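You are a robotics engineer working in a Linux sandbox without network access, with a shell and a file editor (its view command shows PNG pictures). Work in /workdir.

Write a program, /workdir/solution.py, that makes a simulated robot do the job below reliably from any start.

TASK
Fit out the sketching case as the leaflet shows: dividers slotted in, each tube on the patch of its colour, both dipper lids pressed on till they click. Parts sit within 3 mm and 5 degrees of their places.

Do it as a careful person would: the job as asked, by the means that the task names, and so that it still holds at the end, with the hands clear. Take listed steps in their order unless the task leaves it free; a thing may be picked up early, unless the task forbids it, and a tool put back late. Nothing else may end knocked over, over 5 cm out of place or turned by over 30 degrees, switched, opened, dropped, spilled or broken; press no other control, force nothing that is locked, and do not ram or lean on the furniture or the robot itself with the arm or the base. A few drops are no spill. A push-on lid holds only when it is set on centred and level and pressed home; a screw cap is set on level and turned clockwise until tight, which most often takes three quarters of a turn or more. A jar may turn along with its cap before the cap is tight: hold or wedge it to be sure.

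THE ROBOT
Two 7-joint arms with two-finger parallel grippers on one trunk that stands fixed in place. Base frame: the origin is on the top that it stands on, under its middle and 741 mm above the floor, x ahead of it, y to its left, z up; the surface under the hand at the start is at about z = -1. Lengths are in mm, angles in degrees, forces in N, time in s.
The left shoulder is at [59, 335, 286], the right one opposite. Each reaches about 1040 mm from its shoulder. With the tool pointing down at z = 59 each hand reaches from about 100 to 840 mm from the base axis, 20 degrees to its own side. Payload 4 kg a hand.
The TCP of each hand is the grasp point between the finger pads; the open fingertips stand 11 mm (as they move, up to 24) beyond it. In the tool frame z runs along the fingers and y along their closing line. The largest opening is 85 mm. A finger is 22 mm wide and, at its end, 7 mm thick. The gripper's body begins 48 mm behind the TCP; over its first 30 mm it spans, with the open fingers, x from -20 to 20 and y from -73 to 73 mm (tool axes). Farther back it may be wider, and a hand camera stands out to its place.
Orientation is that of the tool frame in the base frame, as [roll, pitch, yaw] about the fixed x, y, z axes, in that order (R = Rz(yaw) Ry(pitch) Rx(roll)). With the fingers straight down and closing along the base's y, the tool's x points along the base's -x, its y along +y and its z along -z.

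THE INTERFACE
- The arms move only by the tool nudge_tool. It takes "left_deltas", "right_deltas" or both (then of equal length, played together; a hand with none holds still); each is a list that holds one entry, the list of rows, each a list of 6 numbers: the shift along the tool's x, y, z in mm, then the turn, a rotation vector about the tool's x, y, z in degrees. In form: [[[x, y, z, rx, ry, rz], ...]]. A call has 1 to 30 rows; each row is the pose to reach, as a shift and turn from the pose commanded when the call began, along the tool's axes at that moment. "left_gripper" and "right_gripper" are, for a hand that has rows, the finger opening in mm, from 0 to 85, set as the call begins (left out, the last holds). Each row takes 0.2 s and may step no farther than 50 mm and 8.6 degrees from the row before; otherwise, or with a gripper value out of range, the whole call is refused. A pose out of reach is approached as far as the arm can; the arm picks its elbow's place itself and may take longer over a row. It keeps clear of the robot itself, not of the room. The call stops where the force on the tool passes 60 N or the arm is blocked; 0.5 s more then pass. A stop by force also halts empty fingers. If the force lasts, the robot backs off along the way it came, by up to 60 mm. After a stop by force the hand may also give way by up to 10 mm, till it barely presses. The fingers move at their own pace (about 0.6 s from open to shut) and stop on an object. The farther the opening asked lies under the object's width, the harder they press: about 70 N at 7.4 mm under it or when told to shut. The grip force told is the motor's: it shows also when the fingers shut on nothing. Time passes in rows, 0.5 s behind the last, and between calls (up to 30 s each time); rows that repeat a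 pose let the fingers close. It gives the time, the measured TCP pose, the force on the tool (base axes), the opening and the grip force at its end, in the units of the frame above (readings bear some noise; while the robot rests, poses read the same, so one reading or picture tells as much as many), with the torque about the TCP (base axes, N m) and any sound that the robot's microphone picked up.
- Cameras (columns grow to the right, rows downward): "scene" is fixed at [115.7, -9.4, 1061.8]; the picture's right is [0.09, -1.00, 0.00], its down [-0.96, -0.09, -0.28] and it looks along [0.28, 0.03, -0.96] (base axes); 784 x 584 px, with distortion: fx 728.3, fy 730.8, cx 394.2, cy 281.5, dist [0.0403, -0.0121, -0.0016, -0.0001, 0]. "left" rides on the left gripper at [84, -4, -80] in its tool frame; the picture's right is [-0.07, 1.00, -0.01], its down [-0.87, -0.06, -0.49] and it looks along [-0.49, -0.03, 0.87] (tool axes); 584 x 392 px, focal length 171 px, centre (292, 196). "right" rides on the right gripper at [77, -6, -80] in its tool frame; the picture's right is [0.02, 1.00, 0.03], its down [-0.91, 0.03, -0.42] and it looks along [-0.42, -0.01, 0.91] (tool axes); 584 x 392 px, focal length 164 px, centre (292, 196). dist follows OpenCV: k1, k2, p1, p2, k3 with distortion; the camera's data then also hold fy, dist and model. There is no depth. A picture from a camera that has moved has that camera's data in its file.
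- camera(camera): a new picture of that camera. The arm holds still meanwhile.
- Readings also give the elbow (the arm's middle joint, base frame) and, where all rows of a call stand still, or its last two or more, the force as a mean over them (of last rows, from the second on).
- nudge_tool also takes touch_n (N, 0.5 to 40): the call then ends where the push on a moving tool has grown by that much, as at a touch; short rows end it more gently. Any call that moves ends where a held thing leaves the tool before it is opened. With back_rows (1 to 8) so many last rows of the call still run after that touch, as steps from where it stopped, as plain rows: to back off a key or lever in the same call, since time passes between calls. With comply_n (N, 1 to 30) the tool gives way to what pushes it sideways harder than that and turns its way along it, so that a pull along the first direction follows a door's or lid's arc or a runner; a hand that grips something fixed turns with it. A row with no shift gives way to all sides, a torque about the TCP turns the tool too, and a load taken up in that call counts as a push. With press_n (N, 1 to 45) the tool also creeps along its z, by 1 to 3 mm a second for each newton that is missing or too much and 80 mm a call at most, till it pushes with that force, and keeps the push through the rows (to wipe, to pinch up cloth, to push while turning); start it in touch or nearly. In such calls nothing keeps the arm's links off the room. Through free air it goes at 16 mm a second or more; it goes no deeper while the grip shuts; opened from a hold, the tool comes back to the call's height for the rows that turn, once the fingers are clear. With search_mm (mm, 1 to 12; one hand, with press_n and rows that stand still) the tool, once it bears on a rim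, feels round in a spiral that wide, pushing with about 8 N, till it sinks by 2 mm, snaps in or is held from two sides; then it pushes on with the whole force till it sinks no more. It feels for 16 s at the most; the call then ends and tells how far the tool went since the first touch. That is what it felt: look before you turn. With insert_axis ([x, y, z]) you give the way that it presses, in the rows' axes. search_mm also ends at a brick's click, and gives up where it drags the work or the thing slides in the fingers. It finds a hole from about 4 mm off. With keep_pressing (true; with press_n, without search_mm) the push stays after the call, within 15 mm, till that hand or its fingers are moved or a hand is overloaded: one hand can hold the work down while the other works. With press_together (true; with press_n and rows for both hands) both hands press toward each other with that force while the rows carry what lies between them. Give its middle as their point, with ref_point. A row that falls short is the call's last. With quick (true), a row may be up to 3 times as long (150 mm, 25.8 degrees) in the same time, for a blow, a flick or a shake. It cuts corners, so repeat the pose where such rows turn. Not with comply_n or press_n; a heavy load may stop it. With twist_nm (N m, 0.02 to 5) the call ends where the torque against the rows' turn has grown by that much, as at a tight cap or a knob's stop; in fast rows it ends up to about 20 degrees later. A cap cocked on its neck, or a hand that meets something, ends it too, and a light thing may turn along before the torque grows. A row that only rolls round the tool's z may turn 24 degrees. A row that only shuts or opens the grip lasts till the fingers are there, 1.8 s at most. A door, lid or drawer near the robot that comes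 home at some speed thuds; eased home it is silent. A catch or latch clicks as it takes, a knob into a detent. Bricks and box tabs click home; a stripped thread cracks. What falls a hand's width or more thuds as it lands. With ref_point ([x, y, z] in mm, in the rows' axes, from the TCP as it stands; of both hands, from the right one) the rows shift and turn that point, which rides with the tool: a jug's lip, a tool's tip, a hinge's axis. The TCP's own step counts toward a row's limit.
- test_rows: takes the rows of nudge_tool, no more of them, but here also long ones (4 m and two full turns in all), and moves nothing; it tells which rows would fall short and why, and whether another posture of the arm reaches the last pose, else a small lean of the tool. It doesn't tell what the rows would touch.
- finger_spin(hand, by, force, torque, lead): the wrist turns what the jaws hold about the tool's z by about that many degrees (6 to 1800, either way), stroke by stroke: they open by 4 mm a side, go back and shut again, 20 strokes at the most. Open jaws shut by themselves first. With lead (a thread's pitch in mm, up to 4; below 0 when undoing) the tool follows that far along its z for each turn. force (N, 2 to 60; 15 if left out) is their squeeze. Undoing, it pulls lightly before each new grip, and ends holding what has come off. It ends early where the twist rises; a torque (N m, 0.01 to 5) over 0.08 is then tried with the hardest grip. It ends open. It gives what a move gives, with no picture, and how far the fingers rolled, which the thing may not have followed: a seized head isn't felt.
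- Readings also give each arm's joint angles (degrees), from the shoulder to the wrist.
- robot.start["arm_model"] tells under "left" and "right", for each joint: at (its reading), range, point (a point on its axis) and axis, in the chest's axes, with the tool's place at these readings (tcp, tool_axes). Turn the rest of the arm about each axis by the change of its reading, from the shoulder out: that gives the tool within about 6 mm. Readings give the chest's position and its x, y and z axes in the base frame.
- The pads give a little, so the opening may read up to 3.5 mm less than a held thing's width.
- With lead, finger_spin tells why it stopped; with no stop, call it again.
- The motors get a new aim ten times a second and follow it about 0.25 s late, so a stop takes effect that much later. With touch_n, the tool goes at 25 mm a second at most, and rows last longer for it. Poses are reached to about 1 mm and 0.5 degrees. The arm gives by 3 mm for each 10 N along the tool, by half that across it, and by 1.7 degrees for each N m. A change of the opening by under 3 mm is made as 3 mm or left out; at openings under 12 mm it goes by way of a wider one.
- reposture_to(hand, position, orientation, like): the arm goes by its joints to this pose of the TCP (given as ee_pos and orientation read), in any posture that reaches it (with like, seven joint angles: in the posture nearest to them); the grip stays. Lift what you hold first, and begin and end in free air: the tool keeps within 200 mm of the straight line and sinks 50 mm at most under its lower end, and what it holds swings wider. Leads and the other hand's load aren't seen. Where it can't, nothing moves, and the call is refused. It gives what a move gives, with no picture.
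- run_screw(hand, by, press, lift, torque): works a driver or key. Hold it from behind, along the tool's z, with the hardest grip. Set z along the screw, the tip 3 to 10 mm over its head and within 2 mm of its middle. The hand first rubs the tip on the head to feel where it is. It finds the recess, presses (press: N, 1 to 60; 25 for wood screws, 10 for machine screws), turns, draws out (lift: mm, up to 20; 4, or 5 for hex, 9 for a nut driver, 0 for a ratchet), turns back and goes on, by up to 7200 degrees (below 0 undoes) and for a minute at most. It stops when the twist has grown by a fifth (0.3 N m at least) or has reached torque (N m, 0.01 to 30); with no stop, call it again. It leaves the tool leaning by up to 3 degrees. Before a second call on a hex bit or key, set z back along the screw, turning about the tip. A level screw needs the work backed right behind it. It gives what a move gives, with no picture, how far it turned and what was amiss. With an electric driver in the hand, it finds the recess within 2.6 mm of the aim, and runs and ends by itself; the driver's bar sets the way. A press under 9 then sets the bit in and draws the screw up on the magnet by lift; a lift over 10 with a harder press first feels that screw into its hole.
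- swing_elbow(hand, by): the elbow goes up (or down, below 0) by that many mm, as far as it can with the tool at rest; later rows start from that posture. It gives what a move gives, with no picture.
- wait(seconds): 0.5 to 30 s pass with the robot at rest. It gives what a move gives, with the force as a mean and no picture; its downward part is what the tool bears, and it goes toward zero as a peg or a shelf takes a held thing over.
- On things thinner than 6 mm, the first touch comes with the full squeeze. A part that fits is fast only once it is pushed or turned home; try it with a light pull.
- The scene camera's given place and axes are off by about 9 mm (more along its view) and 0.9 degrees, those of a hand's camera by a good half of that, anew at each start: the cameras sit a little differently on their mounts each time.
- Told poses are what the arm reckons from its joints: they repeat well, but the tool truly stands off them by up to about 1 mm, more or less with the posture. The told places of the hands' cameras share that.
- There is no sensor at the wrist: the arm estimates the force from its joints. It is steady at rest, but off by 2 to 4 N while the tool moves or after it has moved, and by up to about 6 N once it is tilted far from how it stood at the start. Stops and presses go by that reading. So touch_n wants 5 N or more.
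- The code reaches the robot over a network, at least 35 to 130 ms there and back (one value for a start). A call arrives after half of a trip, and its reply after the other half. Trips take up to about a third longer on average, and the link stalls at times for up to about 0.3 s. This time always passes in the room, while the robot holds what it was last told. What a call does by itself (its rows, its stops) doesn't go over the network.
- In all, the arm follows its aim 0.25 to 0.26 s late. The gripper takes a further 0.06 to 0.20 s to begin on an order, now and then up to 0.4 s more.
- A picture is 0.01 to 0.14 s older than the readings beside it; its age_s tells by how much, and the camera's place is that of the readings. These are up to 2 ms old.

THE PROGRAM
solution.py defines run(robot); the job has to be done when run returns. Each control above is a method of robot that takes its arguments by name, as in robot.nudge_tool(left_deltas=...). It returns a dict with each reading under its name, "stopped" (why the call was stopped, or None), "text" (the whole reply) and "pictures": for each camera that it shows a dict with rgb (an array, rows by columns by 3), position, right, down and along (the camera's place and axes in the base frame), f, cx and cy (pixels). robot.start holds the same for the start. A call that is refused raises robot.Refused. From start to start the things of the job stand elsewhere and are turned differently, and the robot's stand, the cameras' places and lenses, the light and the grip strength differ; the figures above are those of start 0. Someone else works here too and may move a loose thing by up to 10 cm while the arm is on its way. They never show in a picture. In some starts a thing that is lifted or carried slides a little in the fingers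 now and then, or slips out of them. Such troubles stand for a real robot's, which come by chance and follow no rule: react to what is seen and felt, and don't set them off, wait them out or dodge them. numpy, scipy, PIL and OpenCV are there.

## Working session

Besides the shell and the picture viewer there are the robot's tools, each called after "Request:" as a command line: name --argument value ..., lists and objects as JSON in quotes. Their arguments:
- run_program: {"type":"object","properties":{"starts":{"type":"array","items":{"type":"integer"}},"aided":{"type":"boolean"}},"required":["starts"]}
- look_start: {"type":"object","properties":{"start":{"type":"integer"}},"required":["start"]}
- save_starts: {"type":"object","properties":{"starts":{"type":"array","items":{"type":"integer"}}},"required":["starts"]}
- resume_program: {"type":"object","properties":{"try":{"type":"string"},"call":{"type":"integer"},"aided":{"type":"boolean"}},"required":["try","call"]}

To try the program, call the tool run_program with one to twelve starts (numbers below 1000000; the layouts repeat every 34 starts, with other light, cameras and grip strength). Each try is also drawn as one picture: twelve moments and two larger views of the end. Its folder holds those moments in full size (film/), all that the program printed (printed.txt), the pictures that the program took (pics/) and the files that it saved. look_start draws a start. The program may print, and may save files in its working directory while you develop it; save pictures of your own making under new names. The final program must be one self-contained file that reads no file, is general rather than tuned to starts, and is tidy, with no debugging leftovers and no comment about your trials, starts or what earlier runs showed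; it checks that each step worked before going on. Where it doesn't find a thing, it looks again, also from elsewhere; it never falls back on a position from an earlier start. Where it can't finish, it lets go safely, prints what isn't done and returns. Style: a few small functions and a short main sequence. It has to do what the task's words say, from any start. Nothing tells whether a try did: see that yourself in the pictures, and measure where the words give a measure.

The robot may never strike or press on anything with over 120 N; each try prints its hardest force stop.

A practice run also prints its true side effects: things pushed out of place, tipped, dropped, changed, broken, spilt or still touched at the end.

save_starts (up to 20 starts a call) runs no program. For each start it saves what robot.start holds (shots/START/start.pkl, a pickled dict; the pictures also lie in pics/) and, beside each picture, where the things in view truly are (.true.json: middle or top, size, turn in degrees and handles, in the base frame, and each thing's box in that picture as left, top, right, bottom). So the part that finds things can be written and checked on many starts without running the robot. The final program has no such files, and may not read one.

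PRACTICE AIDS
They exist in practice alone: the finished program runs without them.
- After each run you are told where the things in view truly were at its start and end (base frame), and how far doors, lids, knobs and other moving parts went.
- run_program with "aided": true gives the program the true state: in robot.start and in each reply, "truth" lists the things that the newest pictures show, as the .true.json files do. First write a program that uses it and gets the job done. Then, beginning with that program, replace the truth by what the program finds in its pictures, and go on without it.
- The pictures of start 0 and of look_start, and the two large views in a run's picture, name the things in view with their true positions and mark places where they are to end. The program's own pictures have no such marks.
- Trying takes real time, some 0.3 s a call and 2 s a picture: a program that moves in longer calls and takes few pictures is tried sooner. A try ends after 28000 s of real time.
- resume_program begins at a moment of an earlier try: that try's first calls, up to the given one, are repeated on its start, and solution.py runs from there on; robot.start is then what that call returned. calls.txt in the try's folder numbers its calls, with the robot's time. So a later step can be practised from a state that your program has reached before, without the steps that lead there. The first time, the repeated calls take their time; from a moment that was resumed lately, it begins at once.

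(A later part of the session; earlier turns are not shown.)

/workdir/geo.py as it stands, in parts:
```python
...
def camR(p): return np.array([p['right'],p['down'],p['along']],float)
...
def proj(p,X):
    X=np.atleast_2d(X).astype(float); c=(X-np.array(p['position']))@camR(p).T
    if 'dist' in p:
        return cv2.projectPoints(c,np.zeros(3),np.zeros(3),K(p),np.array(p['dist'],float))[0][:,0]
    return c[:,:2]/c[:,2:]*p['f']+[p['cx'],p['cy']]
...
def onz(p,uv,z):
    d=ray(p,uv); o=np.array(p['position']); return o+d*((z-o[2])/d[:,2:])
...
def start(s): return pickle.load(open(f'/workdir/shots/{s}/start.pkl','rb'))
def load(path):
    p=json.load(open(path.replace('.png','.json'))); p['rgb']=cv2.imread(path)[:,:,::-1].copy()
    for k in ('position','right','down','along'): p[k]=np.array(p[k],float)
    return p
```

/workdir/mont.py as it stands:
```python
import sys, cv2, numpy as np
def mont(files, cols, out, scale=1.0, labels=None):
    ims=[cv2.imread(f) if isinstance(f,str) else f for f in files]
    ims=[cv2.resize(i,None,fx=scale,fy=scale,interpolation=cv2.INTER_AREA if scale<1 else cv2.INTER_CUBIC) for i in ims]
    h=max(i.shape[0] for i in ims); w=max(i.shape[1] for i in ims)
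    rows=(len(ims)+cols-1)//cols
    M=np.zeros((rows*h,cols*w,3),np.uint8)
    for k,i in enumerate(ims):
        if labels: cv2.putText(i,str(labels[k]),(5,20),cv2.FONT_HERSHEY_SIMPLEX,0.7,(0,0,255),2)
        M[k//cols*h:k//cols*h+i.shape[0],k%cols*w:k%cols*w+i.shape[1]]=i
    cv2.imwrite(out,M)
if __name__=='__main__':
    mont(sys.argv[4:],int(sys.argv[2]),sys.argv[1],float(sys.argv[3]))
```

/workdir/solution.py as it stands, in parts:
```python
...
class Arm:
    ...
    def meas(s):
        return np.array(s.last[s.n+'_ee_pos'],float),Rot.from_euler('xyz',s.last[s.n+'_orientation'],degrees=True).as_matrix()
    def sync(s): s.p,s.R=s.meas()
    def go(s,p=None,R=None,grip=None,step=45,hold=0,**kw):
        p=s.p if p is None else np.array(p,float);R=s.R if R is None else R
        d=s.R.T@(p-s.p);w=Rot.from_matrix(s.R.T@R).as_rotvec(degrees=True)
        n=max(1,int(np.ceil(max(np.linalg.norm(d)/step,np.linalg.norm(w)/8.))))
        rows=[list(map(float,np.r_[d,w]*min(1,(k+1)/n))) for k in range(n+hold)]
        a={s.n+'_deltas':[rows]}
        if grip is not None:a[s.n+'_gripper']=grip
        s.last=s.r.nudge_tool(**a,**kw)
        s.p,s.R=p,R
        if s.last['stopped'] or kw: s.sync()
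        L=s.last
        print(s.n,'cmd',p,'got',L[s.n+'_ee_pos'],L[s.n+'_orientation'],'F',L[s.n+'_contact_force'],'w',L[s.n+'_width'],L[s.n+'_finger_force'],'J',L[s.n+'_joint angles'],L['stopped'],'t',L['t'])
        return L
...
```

```bash
cd /workdir; python3 - <<'E'
import json,numpy as np,ast
from mont import mont
from geo import *
for s in (0,34,1,35,8,42):
    th=json.load(open(f'shots/{s}/pics/000_scene.true.json'))['things']
    d=start(s)
    print(s,th[0]['size'],[(t['name'][:3],*map(int,t['centre']),t.get('yaw')) for t in th[::2]],d['pictures']['scene']['position'],d['left_ee_pos'])
mont([f'shots/{i}/pics/000_scene.png' for i in (34,35,42)],3,'v/a.jpg',0.7)
for l in open('runs/004_start0/printed.txt'):
    if l.startswith('[{'): print([t['name'][:9] for t in ast.literal_eval(l)])
p=load('runs/004_start0/pics/057_left.png')
print(onz(p,np.array([[940-934,1015-627],[1860-934,1028-627]])/1.6,-1))
E
```

```text
0 [266.0, 4.0, 23.0] [('lon', 443, 167, 27, 171.0), ('sho', 440, 247, 30, 168.0), ('sho', 462, 328, 30, 174.0), ('yel', 287, -294, 23, 1.0), ('blu', 341, -329, 23, -169.0), ('whi', 177, -333, 23, -176.0), ('tra', 309, 310, 25, 84.0), ('tra', 260, 315, 25, 84.0)] [ 115.7   -9.4 1061.8] [413.4, 201.2, 278.4]
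34 [266.0, 4.0, 23.0] [('lon', 443, 167, 27, 171.0), ('sho', 440, 247, 30, 168.0), ('sho', 462, 328, 30, 174.0), ('yel', 287, -294, 23, 1.0), ('blu', 341, -329, 23, -169.0), ('whi', 177, -333, 23, -176.0), ('tra', 309, 310, 25, 84.0), ('tra', 260, 315, 25, 84.0)] [  90.1 -833.2  423.7] [421.8, 184.7, 333.4]
1 [259.0, 4.0, 22.0] [('lon', 469, 241, 20, 7.0), ('sho', 460, 315, 20, -173.0), ('sho', 451, 391, 20, -173.0), ('yel', 469, -233, 13, 171.0), ('blu', 269, -134, 3, 15.0), ('whi', 585, -250, 13, 121.0), ('tra', 310, 342, 15, 97.0), ('tra', 261, 337, 15, 97.0)] [ 296.8 -876.9  323. ] [390.9, 242.7, 329.7]
35 [259.0, 4.0, 22.0] [('lon', 469, 241, 20, 7.0), ('sho', 460, 315, 20, -173.0), ('sho', 451, 391, 20, -173.0), ('yel', 469, -233, 13, 171.0), ('blu', 267, -134, 3, 16.0), ('whi', 585, -250, 13, 121.0), ('tra', 310, 342, 15, 97.0), ('tra', 261, 337, 15, 97.0)] [   4.3 -816.3  317.5] [507.2, 368.8, 349.8]
8 [262.0, 4.0, 23.0] [('lon', 487, -168, 26, 6.0), ('sho', 495, -243, 26, -174.0), ('sho', 504, -320, 26, 6.0), ('yel', 411, 343, 19, -77.0), ('blu', 499, 367, 19, -161.0), ('whi', 566, 338, 19, 11.0), ('tra', 647, -272, 21, -84.0), ('tra', 696, -267, 21, -84.0)] [891.3 794.4 481.3] [364.5, 93.9, 350.0]
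42 [262.0, 4.0, 23.0] [('lon', 487, -168, 26, 6.0), ('sho', 495, -243, 26, -174.0), ('sho', 504, -320, 26, 6.0), ('yel', 411, 343, 19, -77.0), ('blu', 499, 367, 19, -161.0), ('whi', 566, 338, 19, 11.0), ('tra', 647, -272, 21, -84.0), ('tra', 696, -267, 21, -84.0)] [1135.1  660.1  416.7] [363.6, 97.4, 341.1]
['long divi', 'long divi', 'short div', 'short div', 'short div', 'short div', 'yellow go', 'red gouac', 'blue goua', 'green gou', 'white gou', 'water dip', 'travel br', 'water dip', 'travel br', 'round spo']
['long divi', 'long divi', 'short div', 'short div', 'short div', 'short div', 'yellow go', 'red gouac', 'blue goua', 'green gou', 'white gou', 'water dip', 'travel br', 'water dip', 'travel br', 'round spo']
['long divi', 'long divi', 'short div', 'short div', 'short div', 'short div', 'yellow go', 'red gouac', 'blue goua', 'green gou', 'white gou', 'water dip', 'travel br', 'water dip', 'travel br', 'round spo']
['long divi', 'long divi', 'short div', 'short div', 'short div', 'short div', 'yellow go', 'red gouac', 'blue goua', 'green gou', 'white gou', 'water dip', 'travel br', 'water dip', 'travel br', 'round spo']
['long divi', 'long divi', 'short div', 'short div', 'short div', 'short div', 'yellow go', 'red gouac', 'blue goua', 'green gou', 'white gou', 'water dip', 'travel br', 'water dip', 'travel br', 'round spo']
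[[814.54 386.09  -1.  ]
 [ 70.62 459.23  -1.  ]]
```

View /workdir/v/a.jpg

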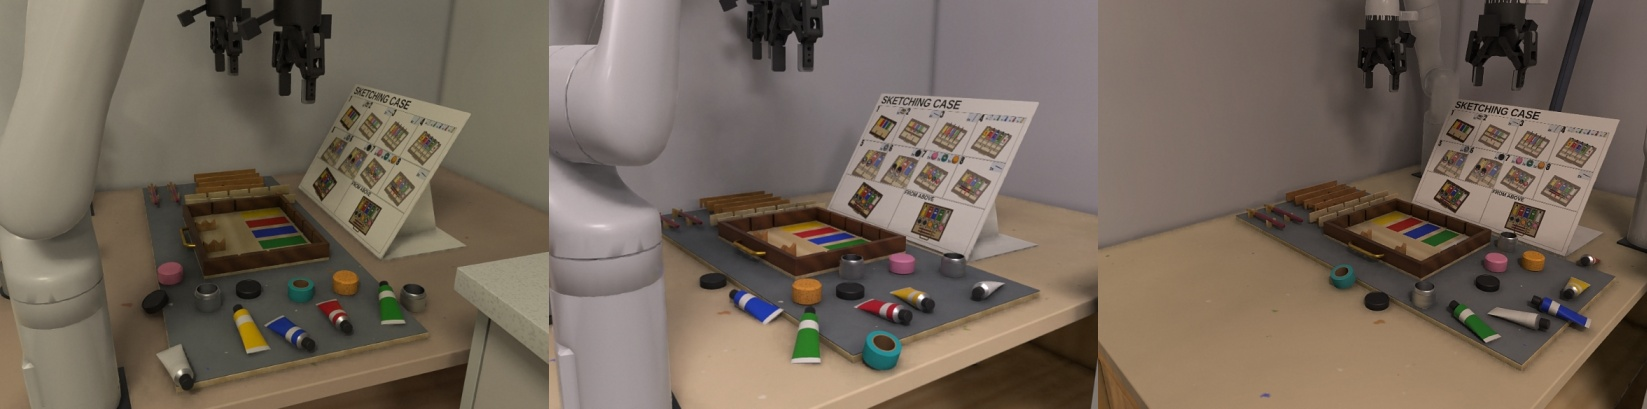

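```bash
cd /workdir; cat > t_coarse.py <<'E'
from geo import *
from mont import mont
import sys
def ortho(p,x0,x1,y0,y1,z,res):
    xs=np.arange(x0,x1,res);ys=np.arange(y0,y1,res)
    X,Y=np.meshgrid(xs,ys,indexing='ij')
    P=np.stack([X,Y,np.full_like(X,z)],-1).reshape(-1,3)
    uv=proj(p,P); d=(P-p['position'])@p['along']; uv[d<1]=-10
    uv=uv.reshape(X.shape+(2,)).astype(np.float32)
    return cv2.remap(p['rgb'],uv[...,0],uv[...,1],cv2.INTER_LINEAR),xs,ys
HUES={'y':50,'r':0,'b':230,'g':125}
def huemap(rgb,h,w=22,smin=.4):
    hsv=cv2.cvtColor(rgb.astype(np.float32)/255,cv2.COLOR_RGB2HSV)
    dh=np.abs((hsv[...,0]-h+180)%360-180)
    return (np.clip(1.5-dh/w,0,1)*np.clip((hsv[...,1]-smin)/.15,0,1)*(hsv[...,2]>.12)).astype(np.float32)
def find(p):
    im,xs,ys=ortho(p,100.,900.,-500.,500.,10.,4.)
    maps=[huemap(im,h,smin=.5 if k=='y' else .35) for k,h in HUES.items()]
    best=(0,)
    g=np.arange(-35,36)*4.
    U,V=np.meshgrid(g,g,indexing='ij')
    for yaw in range(0,360,4):
        c,s=np.cos(np.radians(yaw)),np.sin(np.radians(yaw))
        x=c*U+s*V;y=-s*U+c*V
        sc=0
        for k,m in enumerate(maps):
            ker=((abs(x)<48)&(abs(y-52*(2-k))<20)).astype(np.float32)
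            sc=sc+cv2.filter2D(m,-1,ker/ker.sum(),borderType=cv2.BORDER_CONSTANT)
        i,j=np.unravel_index(sc.argmax(),sc.shape)
        if sc[i,j]>best[0]: best=(sc[i,j],xs[i]-55*c,ys[j]-55*s,yaw)
    return np.array(best)
if __name__=='__main__':
    ims=[];out={}
    for s in range(54):
        P=start(s)['pictures']
        a,b=find(P['left']),find(P['right'])
        if s<34 or min(a[0],b[0])<2.8: print(s,a.round(1),b.round(1))
        out[s]=a if a[0]>b[0] else b
    pickle.dump(out,open('coarse.pkl','wb'))
E
time python3 t_coarse.py
```

```text
0 [  3.5 401.  -12.    0. ] [  3.4 405.    8.    0. ]
1 [  3.2 453.   76.    0. ] [  3.3 457.   76.    0. ]
2 [  3.2 433.   -4.    0. ] [  3.4 429.    4.    0. ]
3 [  2.6 445.   88.    0. ] [  3.4 449.   96.    0. ]
4 [  3.4 517.   56.    0. ] [  3.7 521.   56.    0. ]
5 [  3.4 429.   60.    0. ] [  3.6 425.   60.    0. ]
6 [  3.3 465.  -28.    0. ] [  3.4 449.  -28.    0. ]
7 [  3.7 481.   12.    0. ] [  3.7 485.   28.    0. ]
8 [  3.4 498.5  -0.3 188. ] [  2.3 511.   -4.  180. ]
9 [  3.4 473.   32.    0. ] [  3.8 473.   20.    0. ]
10 [  1.9 329.   68.    0. ] [  3.5 345.   64.    0. ]
11 [  3.3 361.   52.    0. ] [  3.6 353.   56.    0. ]
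12 [  2.9 377.   44.    0. ] [  3.3 377.   80.    0. ]
13 [  3.4 441.   20.    0. ] [  3.8 441.   32.    0. ]
14 [  3.1 401.  -32.    0. ] [  3.1 397.  -32.    0. ]
15 [  3.6 349.    4.    0. ] [  3.7 365.   12.    0. ]
16 [  3.4 433.  -56.    0. ] [  3.5 445.  -48.    0. ]
17 [  3.6 429.   24.    0. ] [  3.3 421.   24.    0. ]
18 [  3.5 437.   16.    0. ] [  3.6 437.   16.    0. ]
19 [  3.6 527.  -52.  180. ] [  3.1 527.  -48.  180. ]
20 [  3.3 445.  -12.    0. ] [  3.7 449.  -16.    0. ]
21 [  3.3 461.   24.    0. ] [  3.4 453.   12.    0. ]
22 [  3.4 437.   40.    0. ] [  3.5 441.   48.    0. ]
23 [  2.9 433.   80.    0. ] [  3.2 429.   72.    0. ]
24 [  3.6 441.    4.    0. ] [  3.6 445.    4.    0. ]
25 [  3.7 481.   28.    0. ] [  3.6 493.   48.    0. ]
26 [  3.4 521.   28.    0. ] [  3.6 517.   32.    0. ]
27 [  3.3 477.  -40.    0. ] [  3.1 481.  -44.    0. ]
28 [  3.5 497.    4.    0. ] [  3.6 497.    8.    0. ]
29 [  3.4 477.  -48.    0. ] [  3.5 485.  -40.    0. ]
30 [  3.6 489.   16.    0. ] [  3.4 489.   12.    0. ]
31 [  3.3 461.  -32.    0. ] [  3.5 465.  -28.    0. ]
32 [  3.6 401.   -4.    0. ] [  3.7 413.    4.    0. ]
33 [  3.2 409.   84.    0. ] [  3.5 405.   84.    0. ]
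42 [  3.1 502.9   3.8 184. ] [  2.6 503.   -4.  180. ]
44 [  2.3 329.   52.    0. ] [  3.4 337.   56.    0. ]
real	1m17.216s
user	1m16.264s
sys	0m0.242s
```

```bash
cd /workdir; cat > src/explib.py <<'E'
import numpy as np, pickle, cv2, time
from scipy.spatial.transform import Rotation as Rot
np.set_printoptions(suppress=True,precision=2,linewidth=200)
def turn(v): return Rot.from_rotvec(np.asarray(v,float),degrees=True).as_matrix()
def rotvec(R): return Rot.from_matrix(R).as_rotvec(degrees=True)
def wrap(a): return (a+180)%360-180
def down(az,lean=0.):
    return turn([0,0,az])@turn([0,-lean,0])@np.diag([1.,-1,-1])
def split(R):
    ax=np.cross([0,0,-1],R[:,2]);s=np.linalg.norm(ax)
    tilt=ax/max(s,1e-9)*np.degrees(np.arctan2(s,-R[2,2]))
    x=turn(-tilt)@R[:,0]
    return tilt,np.degrees(np.arctan2(x[1],x[0]))
LOG=open('log.txt','w')
def log(*a): print(*a,file=LOG,flush=True)
class Arm:
    def __init__(s,robot,name):
        s.r=robot;s.n=name;s.m={k:np.array(v,float) for k,v in robot.start['arm_model'][name].items()}
        s.chest=np.array(robot.start['chest position']);s.side=1 if name=='left' else -1
        s.base=s.m['point'][0]+s.chest
        s.take(robot.start);s.views=[]
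    def take(s,L):
        s.last=L;s.p=np.array(L[s.n+'_ee_pos'],float);s.R=Rot.from_euler('xyz',L[s.n+'_orientation'],degrees=True).as_matrix()
        s.q=np.array(L[s.n+'_joint angles']);s.F=np.array(L[s.n+'_contact_force']);s.w=L[s.n+'_width'];s.elbow=np.array(L[s.n+'_elbow'])
        return L
    def az(s,p): return np.degrees(np.arctan2(p[1]-s.base[1],p[0]-s.base[0]))
    def fk(s,q):
        R,t=np.eye(3),s.chest.copy();P=[];A=[]
        for pt,ax,d in zip(s.m['point'],s.m['axis'],q-s.m['at']):
            P.append(R@pt+t);A.append(R@ax);R=R@cv2.Rodrigues(ax*np.radians(d))[0];t=P[-1]-R@pt
        return R@s.m['tcp']+t,R@s.m['tool_axes'].T,np.array(P),np.array(A)
    def ik(s,p,R,j3=0.):
        w=p-310*R[:,2];a=s.az(w)
        q=np.array([-s.side*a,35,j3,100,0,45,s.side*wrap(a-split(R)[1])])
        free=[0,1,3,4,5,6]
        for _ in range(30):
            p1,R1,P,A=s.fk(q);e=np.r_[p-p1,300*np.radians(rotvec(R@R1.T))]
            if np.linalg.norm(e)<.3: return q
            J=np.r_[np.cross(A,p1-P).T,300*A.T][:,free]
            q[free]+=np.degrees(np.linalg.solve(J.T@J+100*np.eye(6),J.T@e)).clip(-25,25)
        return None
    def show(s,tag,p,R):
        w=s.p-310*s.R[:,2]-s.base;n=np.array([-w[1],w[0]])/np.hypot(*w[:2])
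        log(s.n,tag,p.round(1),'err',s.p-p,rotvec(s.R@R.T),'F',s.F,'w',s.w,'J',s.q,'elb_out',round(s.side*n@(s.elbow-s.base)[:2]),s.last['stopped'],'t',s.last['t'])
    def go(s,p=None,R=None,grip=None,step=45,hold=0,**kw):
        p=s.p if p is None else np.array(p,float);R=s.R if R is None else R
        t0,y0=split(s.R);t1,y1=split(R)
        a0,a1=s.az(s.p-310*s.R[:,2]),s.az(p-310*R[:,2])
        ref=a0-s.side*s.q[6]
        y0=ref+wrap(y0-ref);y1=a1+wrap(y1-a1)
        n=max(1,int(np.ceil(max(np.linalg.norm(p-s.p)/step,(abs(y1-y0)+np.linalg.norm(t1-t0))/8.))))
        path=[(s.p+(p-s.p)*f,turn(t0+(t1-t0)*f)@down(y0+(y1-y0)*f)) for f in np.minimum(1,np.arange(1,n+1+hold)/n)]
        for k in range(0,len(path),30):
            rows=[list(map(float,np.r_[s.R.T@(a-s.p),rotvec(s.R.T@b)])) for a,b in path[k:k+30]]
            a={s.n+'_deltas':[rows]}
            if grip is not None:a[s.n+'_gripper']=grip
            s.take(s.r.nudge_tool(**a,**kw))
            if s.last['stopped']:break
        s.show('go',p,R)
        return s.last
    def repost(s,p,R,j3):
        p=np.array(p,float);q=s.ik(p,R,j3);log('like',q)
        s.take(s.r.reposture_to(hand=s.n,position=p.tolist(),orientation=Rot.from_matrix(R).as_euler('xyz',degrees=True).tolist(),like=q.tolist()))
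        s.show('repost',p,R)
    def pic(s,tag=''):
        v=s.r.camera(camera=s.n)['pictures'][s.n];v.update(p=s.p,R=s.R,w=s.w,tag=tag,hand=s.n)
        log('cam in tool',s.R.T@(v['position']-s.p),s.R.T@v['along'],v['age_s'])
        s.views.append(v);return v
E
cat src/explib.py > solution.py; cat >> solution.py <<'E'
def run(robot):
    t0=time.time()
    L=Arm(robot,'left');R=Arm(robot,'right')
    C=np.array([402.,0,15]);Y=turn([0,0,-6])
    at=lambda x,y,z:C+Y@[x,y,z]
    R.go([380,-300,280],down(90))
    L.go([400,200,280],down(-90))
    L.repost([400,200,280],down(-90),20)
    for A,sg in ((L,1),(R,-1)):
        for x,y,z,az,lean in [(0,60,170,-90,0),(20,0,100,-90,-15),(-20,0,90,0,0),(0,0,170,0,30),(30,-30,110,90,25),(60,-20,90,110,0),(0,0,100,0,-25),(80,20,100,-160,0)]:
            A.go(at(x,y*sg,z),down(az*sg-6,lean),hold=1);A.pic('cal')
        p=at(0,0,80)
        for k in range(4):A.go(p,down(84))
        for z in (70,60,50):
            A.go(at(0,0,z),down(84));A.go(at(0,0,z),down(84))
        for d in (.3,.6,.9,.6,.3,0): A.go(at(d,0,50),down(84))
        A.go(at(0,0,100),down(-6))
        for g in (60,40,20,10,0,14,85):
            A.go(at(0,0,100),down(-6),grip=g,hold=3);A.pic('finger')
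        if sg==1:
            L.go([380,260,280],down(-90));R.repost([380,-300,280],down(90),0)
    R.go([600,-25,75],down(-6,0));R.pic('leaf')
    R.go([575,-25,55],down(-6,25),grip=85);R.pic('leaf')
    R.go([590,-20,50],down(-6,40),grip=85);R.pic('leaf')
    R.go([380,-300,280],down(90))
    r=robot.test_rows(right_deltas=[[[0,0,-900,0,0,0]]]);log(r['text']);log({k:v for k,v in r.items() if k not in('truth','text')})
    r=robot.test_rows(right_deltas=[[[0,0,-9,0,0,0]]]);log(r['text']);log({k:v for k,v in r.items() if k not in('truth','text')})
    r=R.take(robot.swing_elbow(hand='right',by=-20));log(r['text'])
    pickle.dump(L.views+R.views,open('views.pkl','wb'))
    print('real',time.time()-t0)
E
```

```text
(no output)
```

Request:
run_program --starts '[0,34]' --aided true

```text
start 0: the program ran to its end; ended at 138 s after 110 calls; force stops 0; side effects: none; picture: runs/006_start0/film.png
truly, at the start (base frame, mm): long divider middle [443.0, 167.0, 27.0], turned 171.0 degrees; long divider middle [451.0, 210.0, 30.0], turned 174.0 degrees; short divider middle [440.0, 247.0, 30.0], turned 168.0 degrees; short divider middle [458.0, 289.0, 30.0], turned -6.0 degrees; short divider middle [462.0, 328.0, 30.0], turned 174.0 degrees; short divider middle [466.0, 367.0, 30.0], turned 174.0 degrees; yellow gouache tube middle [287.0, -294.0, 23.0], turned 1.0 degrees; red gouache tube middle [422.0, -315.0, 23.0], turned 171.0 degrees; blue gouache tube middle [341.0, -329.0, 23.0], turned -169.0 degrees; green gouache tube middle [513.0, -319.0, 23.0], turned -27.0 degrees; white gouache tube middle [177.0, -333.0, 23.0], turned -176.0 degrees; water dipper middle [254.0, -205.0, 27.0], turned -156.0 degrees; travel brush middle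 [309.0, 310.0, 25.0], turned 84.0 degrees; water dipper middle [561.0, -317.0, 15.0], turned -170.0 degrees; travel brush middle [260.0, 315.0, 25.0], turned 84.0 degrees; round sponge middle [478.0, -249.0, 24.0]
truly, at the end (base frame, mm): long divider middle [443.0, 167.0, 27.0], turned 171.0 degrees; long divider middle [451.0, 210.0, 30.0], turned 174.0 degrees; short divider middle [440.0, 247.0, 30.0], turned 168.0 degrees; short divider middle [458.0, 289.0, 30.0], turned -6.0 degrees; short divider middle [462.0, 328.0, 30.0], turned 174.0 degrees; short divider middle [466.0, 367.0, 30.0], turned 174.0 degrees; yellow gouache tube middle [287.0, -294.0, 23.0], turned 1.0 degrees; red gouache tube middle [422.0, -315.0, 23.0], turned 171.0 degrees; blue gouache tube middle [341.0, -329.0, 23.0], turned -169.0 degrees; green gouache tube middle [513.0, -319.0, 23.0], turned -27.0 degrees; white gouache tube middle [177.0, -333.0, 23.0], turned -176.0 degrees; water dipper middle [254.0, -205.0, 27.0], turned -156.0 degrees; travel brush middle [309.0, 310.0, 25.0], turned 84.0 degrees; water dipper middle [561.0, -317.0, 15.0], turned -170.0 degrees; travel brush middle [260.0, 315.0, 25.0], turned 84.0 degrees; round sponge middle [478.0, -249.0, 24.0]
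real 101.02865862846375

start 34: the program ran to its end; ended at 145 s after 110 calls; force stops 0; side effects: none; picture: runs/006_start34/film.png
truly, at the start (base frame, mm): long divider middle [443.0, 167.0, 27.0], turned 171.0 degrees; long divider middle [451.0, 210.0, 30.0], turned 174.0 degrees; short divider middle [440.0, 247.0, 30.0], turned 168.0 degrees; short divider middle [458.0, 289.0, 30.0], turned -6.0 degrees; short divider middle [462.0, 328.0, 30.0], turned 174.0 degrees; short divider middle [466.0, 367.0, 30.0], turned 174.0 degrees; yellow gouache tube middle [287.0, -294.0, 23.0], turned 1.0 degrees; red gouache tube middle [422.0, -315.0, 23.0], turned 171.0 degrees; blue gouache tube middle [341.0, -329.0, 23.0], turned -169.0 degrees; green gouache tube middle [513.0, -319.0, 23.0], turned -27.0 degrees; white gouache tube middle [177.0, -333.0, 23.0], turned -176.0 degrees; water dipper middle [254.0, -205.0, 27.0], turned -156.0 degrees; travel brush middle [309.0, 310.0, 25.0], turned 84.0 degrees; water dipper middle [563.0, -317.0, 15.0], turned -169.0 degrees; travel brush middle [260.0, 315.0, 25.0], turned 84.0 degrees; round sponge middle [478.0, -249.0, 24.0]
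truly, at the end (base frame, mm): long divider middle [443.0, 167.0, 27.0], turned 171.0 degrees; long divider middle [451.0, 210.0, 30.0], turned 174.0 degrees; short divider middle [440.0, 247.0, 30.0], turned 168.0 degrees; short divider middle [458.0, 289.0, 30.0], turned -6.0 degrees; short divider middle [462.0, 328.0, 30.0], turned 174.0 degrees; short divider middle [466.0, 367.0, 30.0], turned 174.0 degrees; yellow gouache tube middle [287.0, -294.0, 23.0], turned 1.0 degrees; red gouache tube middle [422.0, -315.0, 23.0], turned 171.0 degrees; blue gouache tube middle [341.0, -329.0, 23.0], turned -169.0 degrees; green gouache tube middle [513.0, -319.0, 23.0], turned -27.0 degrees; white gouache tube middle [177.0, -333.0, 23.0], turned -176.0 degrees; water dipper middle [254.0, -205.0, 27.0], turned -156.0 degrees; travel brush middle [309.0, 310.0, 25.0], turned 84.0 degrees; water dipper middle [563.0, -317.0, 15.0], turned -169.0 degrees; travel brush middle [260.0, 315.0, 25.0], turned 84.0 degrees; round sponge middle [478.0, -249.0, 24.0]
real 103.37134647369385
```

```bash
cd /workdir/runs/006_start0; ls; sed 's/  */ /g; s/\[ /[/g; s/ \]/]/g' log.txt | grep -v "^cam in" | cut -c1-200 | sed -n '1,30p;38,46p;68,200p' | grep -v "^left_\|^right_\|^chest"; grep "^cam in" log.txt | head -5
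```

```text
calls.txt
film
film.png
log.txt
pics
printed.txt
solution.py
views.pkl
right go [380. -300. 280.] err [-0.1 -0.8 0.1] [0.3 -0. -0.2] F [1.1 0.9 0.7] w 85.2 J [-7.2 4.4 -12.9 107.3 0.8 68.3 84.] elb_out 12 None t 3.0
left go [400. 200. 280.] err [-0.2 -0.6 0.3] [0.2 -0.2 0.2] F [0.9 -1.1 1.3] w 85.2 J [2.3 10.8 -22.3 100.6 4.6 69.4 64.] elb_out 31 None t 6.0
like [37.64 9.51 20. 101.74 -3.46 69.36 73.33]
left repost [400. 200. 280.] err [0.1 0.1 0.] [0.3 -0. -0.] F [-0.9 -0.1 1.1] w 85.2 J [36.1 9.5 17.9 101.6 -2.8 69.4 72.6] elb_out -13 None t 8.6
left go [408.3 59.7 185.] err [-0.27 -1.07 -0.2] [-0.21 -0.08 0.1] F [-0.3 2.3 1.6] w 85.2 J [46.5 25. 12.6 98.8 -6.4 56.7 64.2] elb_out -22 None t 10.2
left go [421.9 -2.1 115.] err [-0.49 0.09 0.6] [0.02 0.19 -0.05] F [0.1 0.6 0.9] w 85.2 J [57.9 43. 15.2 82.7 1.2 65.1 49.6] elb_out -37 None t 11.7
left go [382.1 2.1 105.] err [0.89 0.21 0.8] [-0.21 -0.08 -0.] F [-2.1 2.4 0.9] w 85.2 J [67.4 36.8 33.9 101.5 -26.3 49.6 -15.5] elb_out -90 None t 15.4
left go [402. 0. 185.] err [-0.4 -0.1 -0.4] [-0. -0. -0.] F [-2.5 2.1 0.5] w 85.2 J [100.5 28.7 57.8 117. -8. 24.4 -38.4] elb_out -130 None t 17.1
left go [428.7 -33. 125.] err [-1. 1.67 1.9] [-0.83 0.58 -3.79] F [0.7 0.7 2.5] w 85.2 J [81.8 62.8 65.8 70. -32. 85.2 -104.5] elb_out -166 None t 21.2
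left go [459.6 -26.2 105.] err [0.02 -0.44 0.7] [-0.15 -0.24 -0.1] F [0.2 -0.1 1.5] w 85.2 J [74.1 55. 63.1 85.8 -50.7 70.6 -107.6] elb_out -178 None t 23.4
left go [402. 0. 115.] err [0. 0.1 0.2] [0.28 0.07 -0.13] F [2. -1.9 2.7] w 85.2 J [52.3 51.8 32.4 73.6 -32.6 87.3 -9.6] elb_out -86 None t 27.7
left go [483.7 11.5 115.] err [-0.35 0.47 -0.4] [-0.19 -0.05 0.1] F [-0.1 0.7 0.1] w 85.2 J [35.4 40.4 -2.2 85. 1.6 54.4 128.] elb_out 13 None t 33.4
left go [402. 0. 95.] err [0.1 -0.2 1.] [-0.01 -0.1 -0.1] F [0.4 -0.6 -0.9] w 85.2 J [79.8 49.3 61.3 99.3 -48.8 62.3 -85.8] elb_out -181 None t 41.1
left go [402. 0. 95.] err [0.1 0.6 -0.7] [-0. -0. -0.2] F [-0.1 0. -0.4] w 85.2 J [79.6 49.4 61.1 99.4 -48.9 62.1 -85.5] elb_out -181 None t 41.9
left go [402. 0. 95.] err [0.4 -0.7 0.4] [-0.1 0.01 0.3] F [-0.1 -0.3 -0.9] w 85.2 J [79.7 49.4 61.3 99.2 -48.9 62.3 -86.2] elb_out -182 None t 42.8
left go [402. 0. 95.] err [-0.5 0. 0.2] [-0.1 0.01 -0.2] F [0.4 -0.4 -0.3] w 85.2 J [79.7 49.3 61.1 99.5 -48.8 62.1 -85.6] elb_out -182 None t 43.6
left go [402. 0. 85.] err [0.2 0.7 -0.2] [0.42 0.16 0.2] F [0.4 -0.3 0.1] w 85.2 J [79.6 50.9 61.2 99.4 -50. 62. -85.3] elb_out -185 None t 44.4
left go [402. 0. 85.] err [0.3 -0.4 -0.4] [-0.19 0.12 0.2] F [0.2 0.1 -0.1] w 85.2 J [79.4 50.7 61. 99.7 -50.5 61.7 -84.8] elb_out -184 None t 45.2
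left go [402. 0. 75.] err [-0.7 0.3 0.1] [-0.18 0.22 -0.3] F [0. 0.1 0.8] w 85.2 J [79. 51.3 60.1 100.4 -51.3 60.5 -83.7] elb_out -184 None t 46.0
left go [402. 0. 75.] err [0.2 -0.2 -0.1] [-0.13 -0.29 0.2] F [-0.9 0. -0.8] w 85.2 J [79.3 51.3 60.3 100.5 -51.4 60.1 -84.2] elb_out -185 None t 46.8
left go [402. 0. 65.] err [0.8 0.6 0.6] [0.37 -0.34 -0.3] F [0.7 0.1 2.] w 85.2 J [79. 52.3 59.5 100.5 -51.8 59.3 -83.6] elb_out -184 None t 47.6
left go [402. 0. 65.] err [-0.9 -0.3 -0.7] [-0.19 0.12 0.1] F [0.8 0. 2.3] w 85.2 J [78.6 52.2 59.1 100.7 -52.4 59.3 -83.5] elb_out -183 None t 48.5
left go [402.3 -0. 65.] err [-0.2 -0.17 0.6] [-0.19 0.12 0.1] F [0.8 0.5 2.5] w 85.2 J [78.5 52.1 59.2 100.6 -52.2 59.5 -83.6] elb_out -184 None t 49.2
left go [402.6 -0.1 65.] err [0.5 -0.14 -0.5] [0.32 0.17 0.1] F [0.8 0.9 3.1] w 85.2 J [78.5 52.6 59.2 100. -51.9 59.8 -84.1] elb_out -184 None t 50.1
left go [402.9 -0.1 65.] err [-0.5 0.19 -0.1] [-0.02 -0.2 -0.1] F [0.3 0.5 1.7] w 85.2 J [78.7 52.2 59.2 100.7 -52.1 59. -83.5] elb_out -185 None t 50.9
left go [402.6 -0.1 65.] err [0. -0.04 0.3] [0.08 -0.21 -0.2] F [0.3 1. 2.] w 85.2 J [78.8 52.2 59.2 100.6 -52.1 59.1 -83.5] elb_out -184 None t 51.6
left go [402.3 -0. 65.] err [0.3 -0.07 0.3] [0.03 0.3 -0.2] F [-0.4 0.5 2.2] w 85.2 J [78.3 52.2 59. 100.2 -52. 59.7 -83.5] elb_out -183 None t 52.5
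left go [402. 0. 65.] err [0.5 -0.1 -0.9] [-0.01 -0.1 0.3] F [-1.8 0.4 2.] w 85.2 J [78.7 52.3 59.2 100.6 -52.2 59.1 -83.9] elb_out -185 None t 53.3
left go [402. 0. 115.] err [0. 0.2 0.7] [-0.1 0.01 0.1] F [-0.4 0.8 -1.1] w 85.2 J [69.6 39.1 40.9 97.8 -30.6 54.7 -10.9] elb_out -111 None t 56.3
left go [402. 0. 115.] err [0.2 0.1 -0.1] [-0.1 0.01 0.] F [-0.3 0.7 -1.1] w 60.5 J [69.5 39.2 40.9 97.8 -30.6 54.6 -10.8] elb_out -110 None t 57.7
like [5.12 4.01 0. 107.69 -0. 68.3 84.89]
right repost [380. -300. 280.] err [-0.1 0.3 0.3] [0.2 0. 0.1] F [1.2 0. 0.8] w 85.2 J [0.1 4.1 -5.3 107.5 0.2 68.3 84.7] elb_out 8 None t 71.0
right go [395.7 -59.7 185.] err [0.77 -0.03 -1.] [-0.3 0.03 0.1] F [0.4 0.9 0.1] w 85.2 J [31.5 24.8 -10.1 99.6 5.3 56.3 40.3] elb_out 28 None t 73.2
right go [421.9 -2.1 115.] err [0.01 -0.51 -0.5] [0.19 -0.12 -0.17] F [-0.4 0.2 1.3] w 85.2 J [44.4 43.8 -5.5 80.6 13.2 68.6 28.8] elb_out 22 None t 74.7
right go [382.1 2.1 105.] err [-0.01 -0.19 1.1] [-0.11 -0.09 -0.] F [2. 1.5 -2.7] w 85.2 J [55.4 34.5 14.4 100.2 -11. 46.7 -41.8] elb_out -34 None t 78.4
right go [402. 0. 185.] err [0.3 0.1 -0.9] [-0.14 0.32 0.1] F [-0.9 0.7 -2.] w 85.2 J [89.4 26.8 39.1 111.3 17. 33.8 -74.5] elb_out -85 None t 80.1
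right go [435. 26.7 125.] err [-5.97 -4.7 10.7] [3.79 0.59 15.7] F [0.5 -0.5 1.6] w 85.2 J [29.3 57.4 -52.5 70.8 50.8 92.4 -162.2] elb_out 147 None t 87.7
right go [463.8 13.6 105.] err [0.94 0.08 0.8] [-0.13 -0.05 -0.3] F [-0.2 -1.5 0.] w 85.2 J [23.8 45.2 -29.2 84.3 24.6 57. -175.6] elb_out 91 None t 90.2
right go [402. 0. 115.] err [-0.7 0.2 -1.] [0.28 0.07 0.27] F [1.5 -1.6 0.8] w 85.2 J [7.2 61.3 -58.4 75.9 27.7 79.1 -67.3] elb_out 172 None t 94.6
right go [402. 0. 115.] err [-0.1 0.5 -0.8] [0.08 -0.21 -0.2] F [0.1 0.4 -0.2] w 9.9 J [10.4 49.8 -59.1 95.5 47.5 63.1 -89.9] elb_out 183 None t 123.8
right go [402. 0. 115.] err [0. 0.4 0.4] [0.08 -0.21 0.3] F [0.5 0.6 -0.2] w 0.0 J [10.3 49.7 -59.3 95.4 47.5 63.2 -89.4] elb_out 184 None t 125.3
right go [402. 0. 115.] err [-0.1 -0.3 0.1] [-0.38 0.24 -0.1] F [0.1 0.3 -0.2] w 13.9 J [10.4 50. -59.1 94.9 47. 63.9 -89.3] elb_out 184 None t 126.8
right go [402. 0. 115.] err [0.5 -0.1 0.3] [0.17 -0.32 0.] F [0.8 -0.7 -0.6] w 85.2 J [10.2 49.6 -59.1 95.5 47.4 62.9 -89.6] elb_out 183 None t 128.3
right go [600. -25. 75.] err [-0.5 -0.6 -1.9] [0.05 0.5 0.1] F [0.1 0.9 0.] w 85.2 J [8.2 66.1 -55.5 61.7 51. 74.9 -62.8] elb_out 146 None t 130.1
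right go [575. -25. 55.] err [0.3 0.2 0.8] [-0.02 -0.2 -0.2] F [-1.8 1.1 -1.4] w 85.2 J [17.6 52.6 -37.4 94.1 74.9 47.9 -102.1] elb_out 131 None t 131.7
right go [590. -20. 50.] err [0.1 0.6 0.5] [0.02 0.2 -0.1] F [-4. 0.3 -2.6] w 85.2 J [27.7 52.9 -26.8 101.2 97.1 48.1 -129.4] elb_out 104 None t 133.0
right go [380. -300. 280.] err [-1.3 -0.1 -0.8] [0. -0.5 0.3] F [0.9 0.1 -0.9] w 85.2 J [-57.7 36. -99.3 106.8 36.2 81.5 40.6] elb_out 221 None t 137.1
right hand would fall short: row 1 (row 1: joint 6 at its end (1 is at the shoulder); short by 639.0 mm and 0.0 degrees; no clear posture reaches the last pose from here)
{'stopped': None, 'right hand would fall short': 'row 1 (row 1: joint 6 at its end (1 is at the shoulder); short by 639.0 mm and 0.0 degrees; no clear posture reaches the last pose from here)', 'pictu
every row is in reach
{'stopped': None, 'every row is in reach': '', 'pictures': {}}
t: 138.4
cam in tool [ 83.87  -4.56 -80.7 ] [-0.49 -0.03  0.87] 0.125
cam in tool [ 84.34  -4.11 -80.17] [-0.49 -0.03  0.87] 0.109
cam in tool [ 84.5   -4.56 -80.07] [-0.49 -0.03  0.87] 0.114
cam in tool [ 84.23  -4.76 -80.12] [-0.49 -0.03  0.87] 0.122
cam in tool [ 84.49  -4.65 -80.37] [-0.49 -0.03  0.87] 0.119
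```

```bash
cd /workdir; python3 - <<'E'
from geo import *
from mont import mont
from scipy.spatial.transform import Rotation as Rot
V=pickle.load(open('runs/006_start0/views.pkl','rb'))
s0=start(0)
for h in ('left','right'):
    vs=[v for v in V if v['hand']==h]
    t=np.array([v['R'].T@(v['position']-v['p']) for v in vs]);r=Rot.from_matrix([v['R'].T@camR(v).T for v in vs])
    R0=Rot.from_euler('xyz',s0[h+'_orientation'],degrees=True).as_matrix();v0=s0['pictures'][h]
    print(h,t.mean(0),t.std(0),(r*r.mean().inv()).as_rotvec(degrees=True).std(0),'start',R0.T@(v0['position']-s0[h+'_ee_pos']),(Rot.from_matrix(R0.T@camR(v0).T)*r.mean().inv()).as_rotvec(degrees=True))
    tm=t.mean(0);Rm=r.mean().as_matrix()
    for v in vs:
        if v['tag']=='finger':
            Rt=camR(v).T@Rm.T;p=v['position']-Rt@tm
            print(p-[402,0,115],'n',v['p']-p, Rot.from_matrix(Rt@np.diag([1,-1,-1])).as_rotvec(degrees=True),Rot.from_matrix(v['R']@Rt.T).as_rotvec(degrees=True))
mont([v['rgb'][:,:,::-1] for v in V if v['hand']=='left' and v['tag']=='cal'][1:7],3,'v/a.jpg',1.1)
mont([v['rgb'][:,:,::-1] for v in V if v['tag']=='leaf']+[v['rgb'][:,:,::-1] for v in V if v['hand']=='left' and v['tag']=='finger'][1:4],3,'v/b.jpg',1.1)
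E
```

```text
left [ 84.34  -4.61 -80.27] [0.19 0.17 0.23] [0.05 0.05 0.03] start [ 84.3  -4.3 -80.1] [0.09 0.03 0.04]
[ 0.29  0.04 -0.33] n [-0.09  0.06  0.23] [-0.1   0.03 -5.97] [ 0.   -0.02 -0.03]
[-0.71  0.   -0.14] n [-0.19 -0.   -0.16] [-0.14  0.02 -5.98] [ 0.04 -0.02 -0.02]
[ 0.28  0.16 -0.02] n [-0.18  0.14 -0.28] [-0.13  0.04 -6.  ] [ 0.03 -0.03 -0.  ]
[ 0.41 -0.59  0.49] n [ 0.09 -0.21  0.21] [ 0.37  0.11 -5.97] [ 0.04 -0.04 -0.03]
[-0.74  0.18 -0.31] n [-0.16  0.12  0.01] [-0.11  0.05 -6.  ] [ 0.01 -0.04  0.  ]
[ 0.45  0.25 -0.51] n [ 0.05 -0.05  0.31] [-0.12  0.05 -5.99] [ 0.02 -0.05 -0.01]
[ 0.23 -0.37  0.42] n [-0.03  0.07  0.08] [-0.08  0.07 -5.99] [-0.01  0.04 -0.01]
right [ 76.42  -5.45 -80.2 ] [0.17 0.14 0.16] [0.05 0.06 0.04] start [ 76.41  -5.47 -80.2 ] [ 0.07 -0.01  0.03]
[-0.24 -0.05 -0.47] n [ 0.04 -0.05 -0.03] [-0.04  0.32 -5.72] [ 0.06 -0.02  0.02]
[-0.19 -0.18  0.51] n [ 0.29  0.08 -0.11] [ 0.04 -0.21 -5.72] [0.05 0.   0.02]
[0.01 0.03 0.31] n [ 0.09 -0.23 -0.01] [-0.05  0.31 -6.23] [-0.03 -0.    0.04]
[ 0.01  0.26 -0.66] n [-0.11  0.24 -0.14] [ 0.01 -0.19 -6.22] [ 0.08 -0.02  0.02]
[-0.    0.29  0.34] n [0.   0.11 0.06] [ 0.03 -0.2  -5.7 ] [ 0.06 -0.01  0.  ]
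[-0.02 -0.4   0.13] n [-0.08  0.1  -0.03] [-0.36  0.24 -6.09] [-0.03 -0.01 -0.  ]
[0.7  0.01 0.35] n [-0.2  -0.11 -0.05] [ 0.16 -0.26 -6.04] [ 0.03 -0.05  0.04]
```

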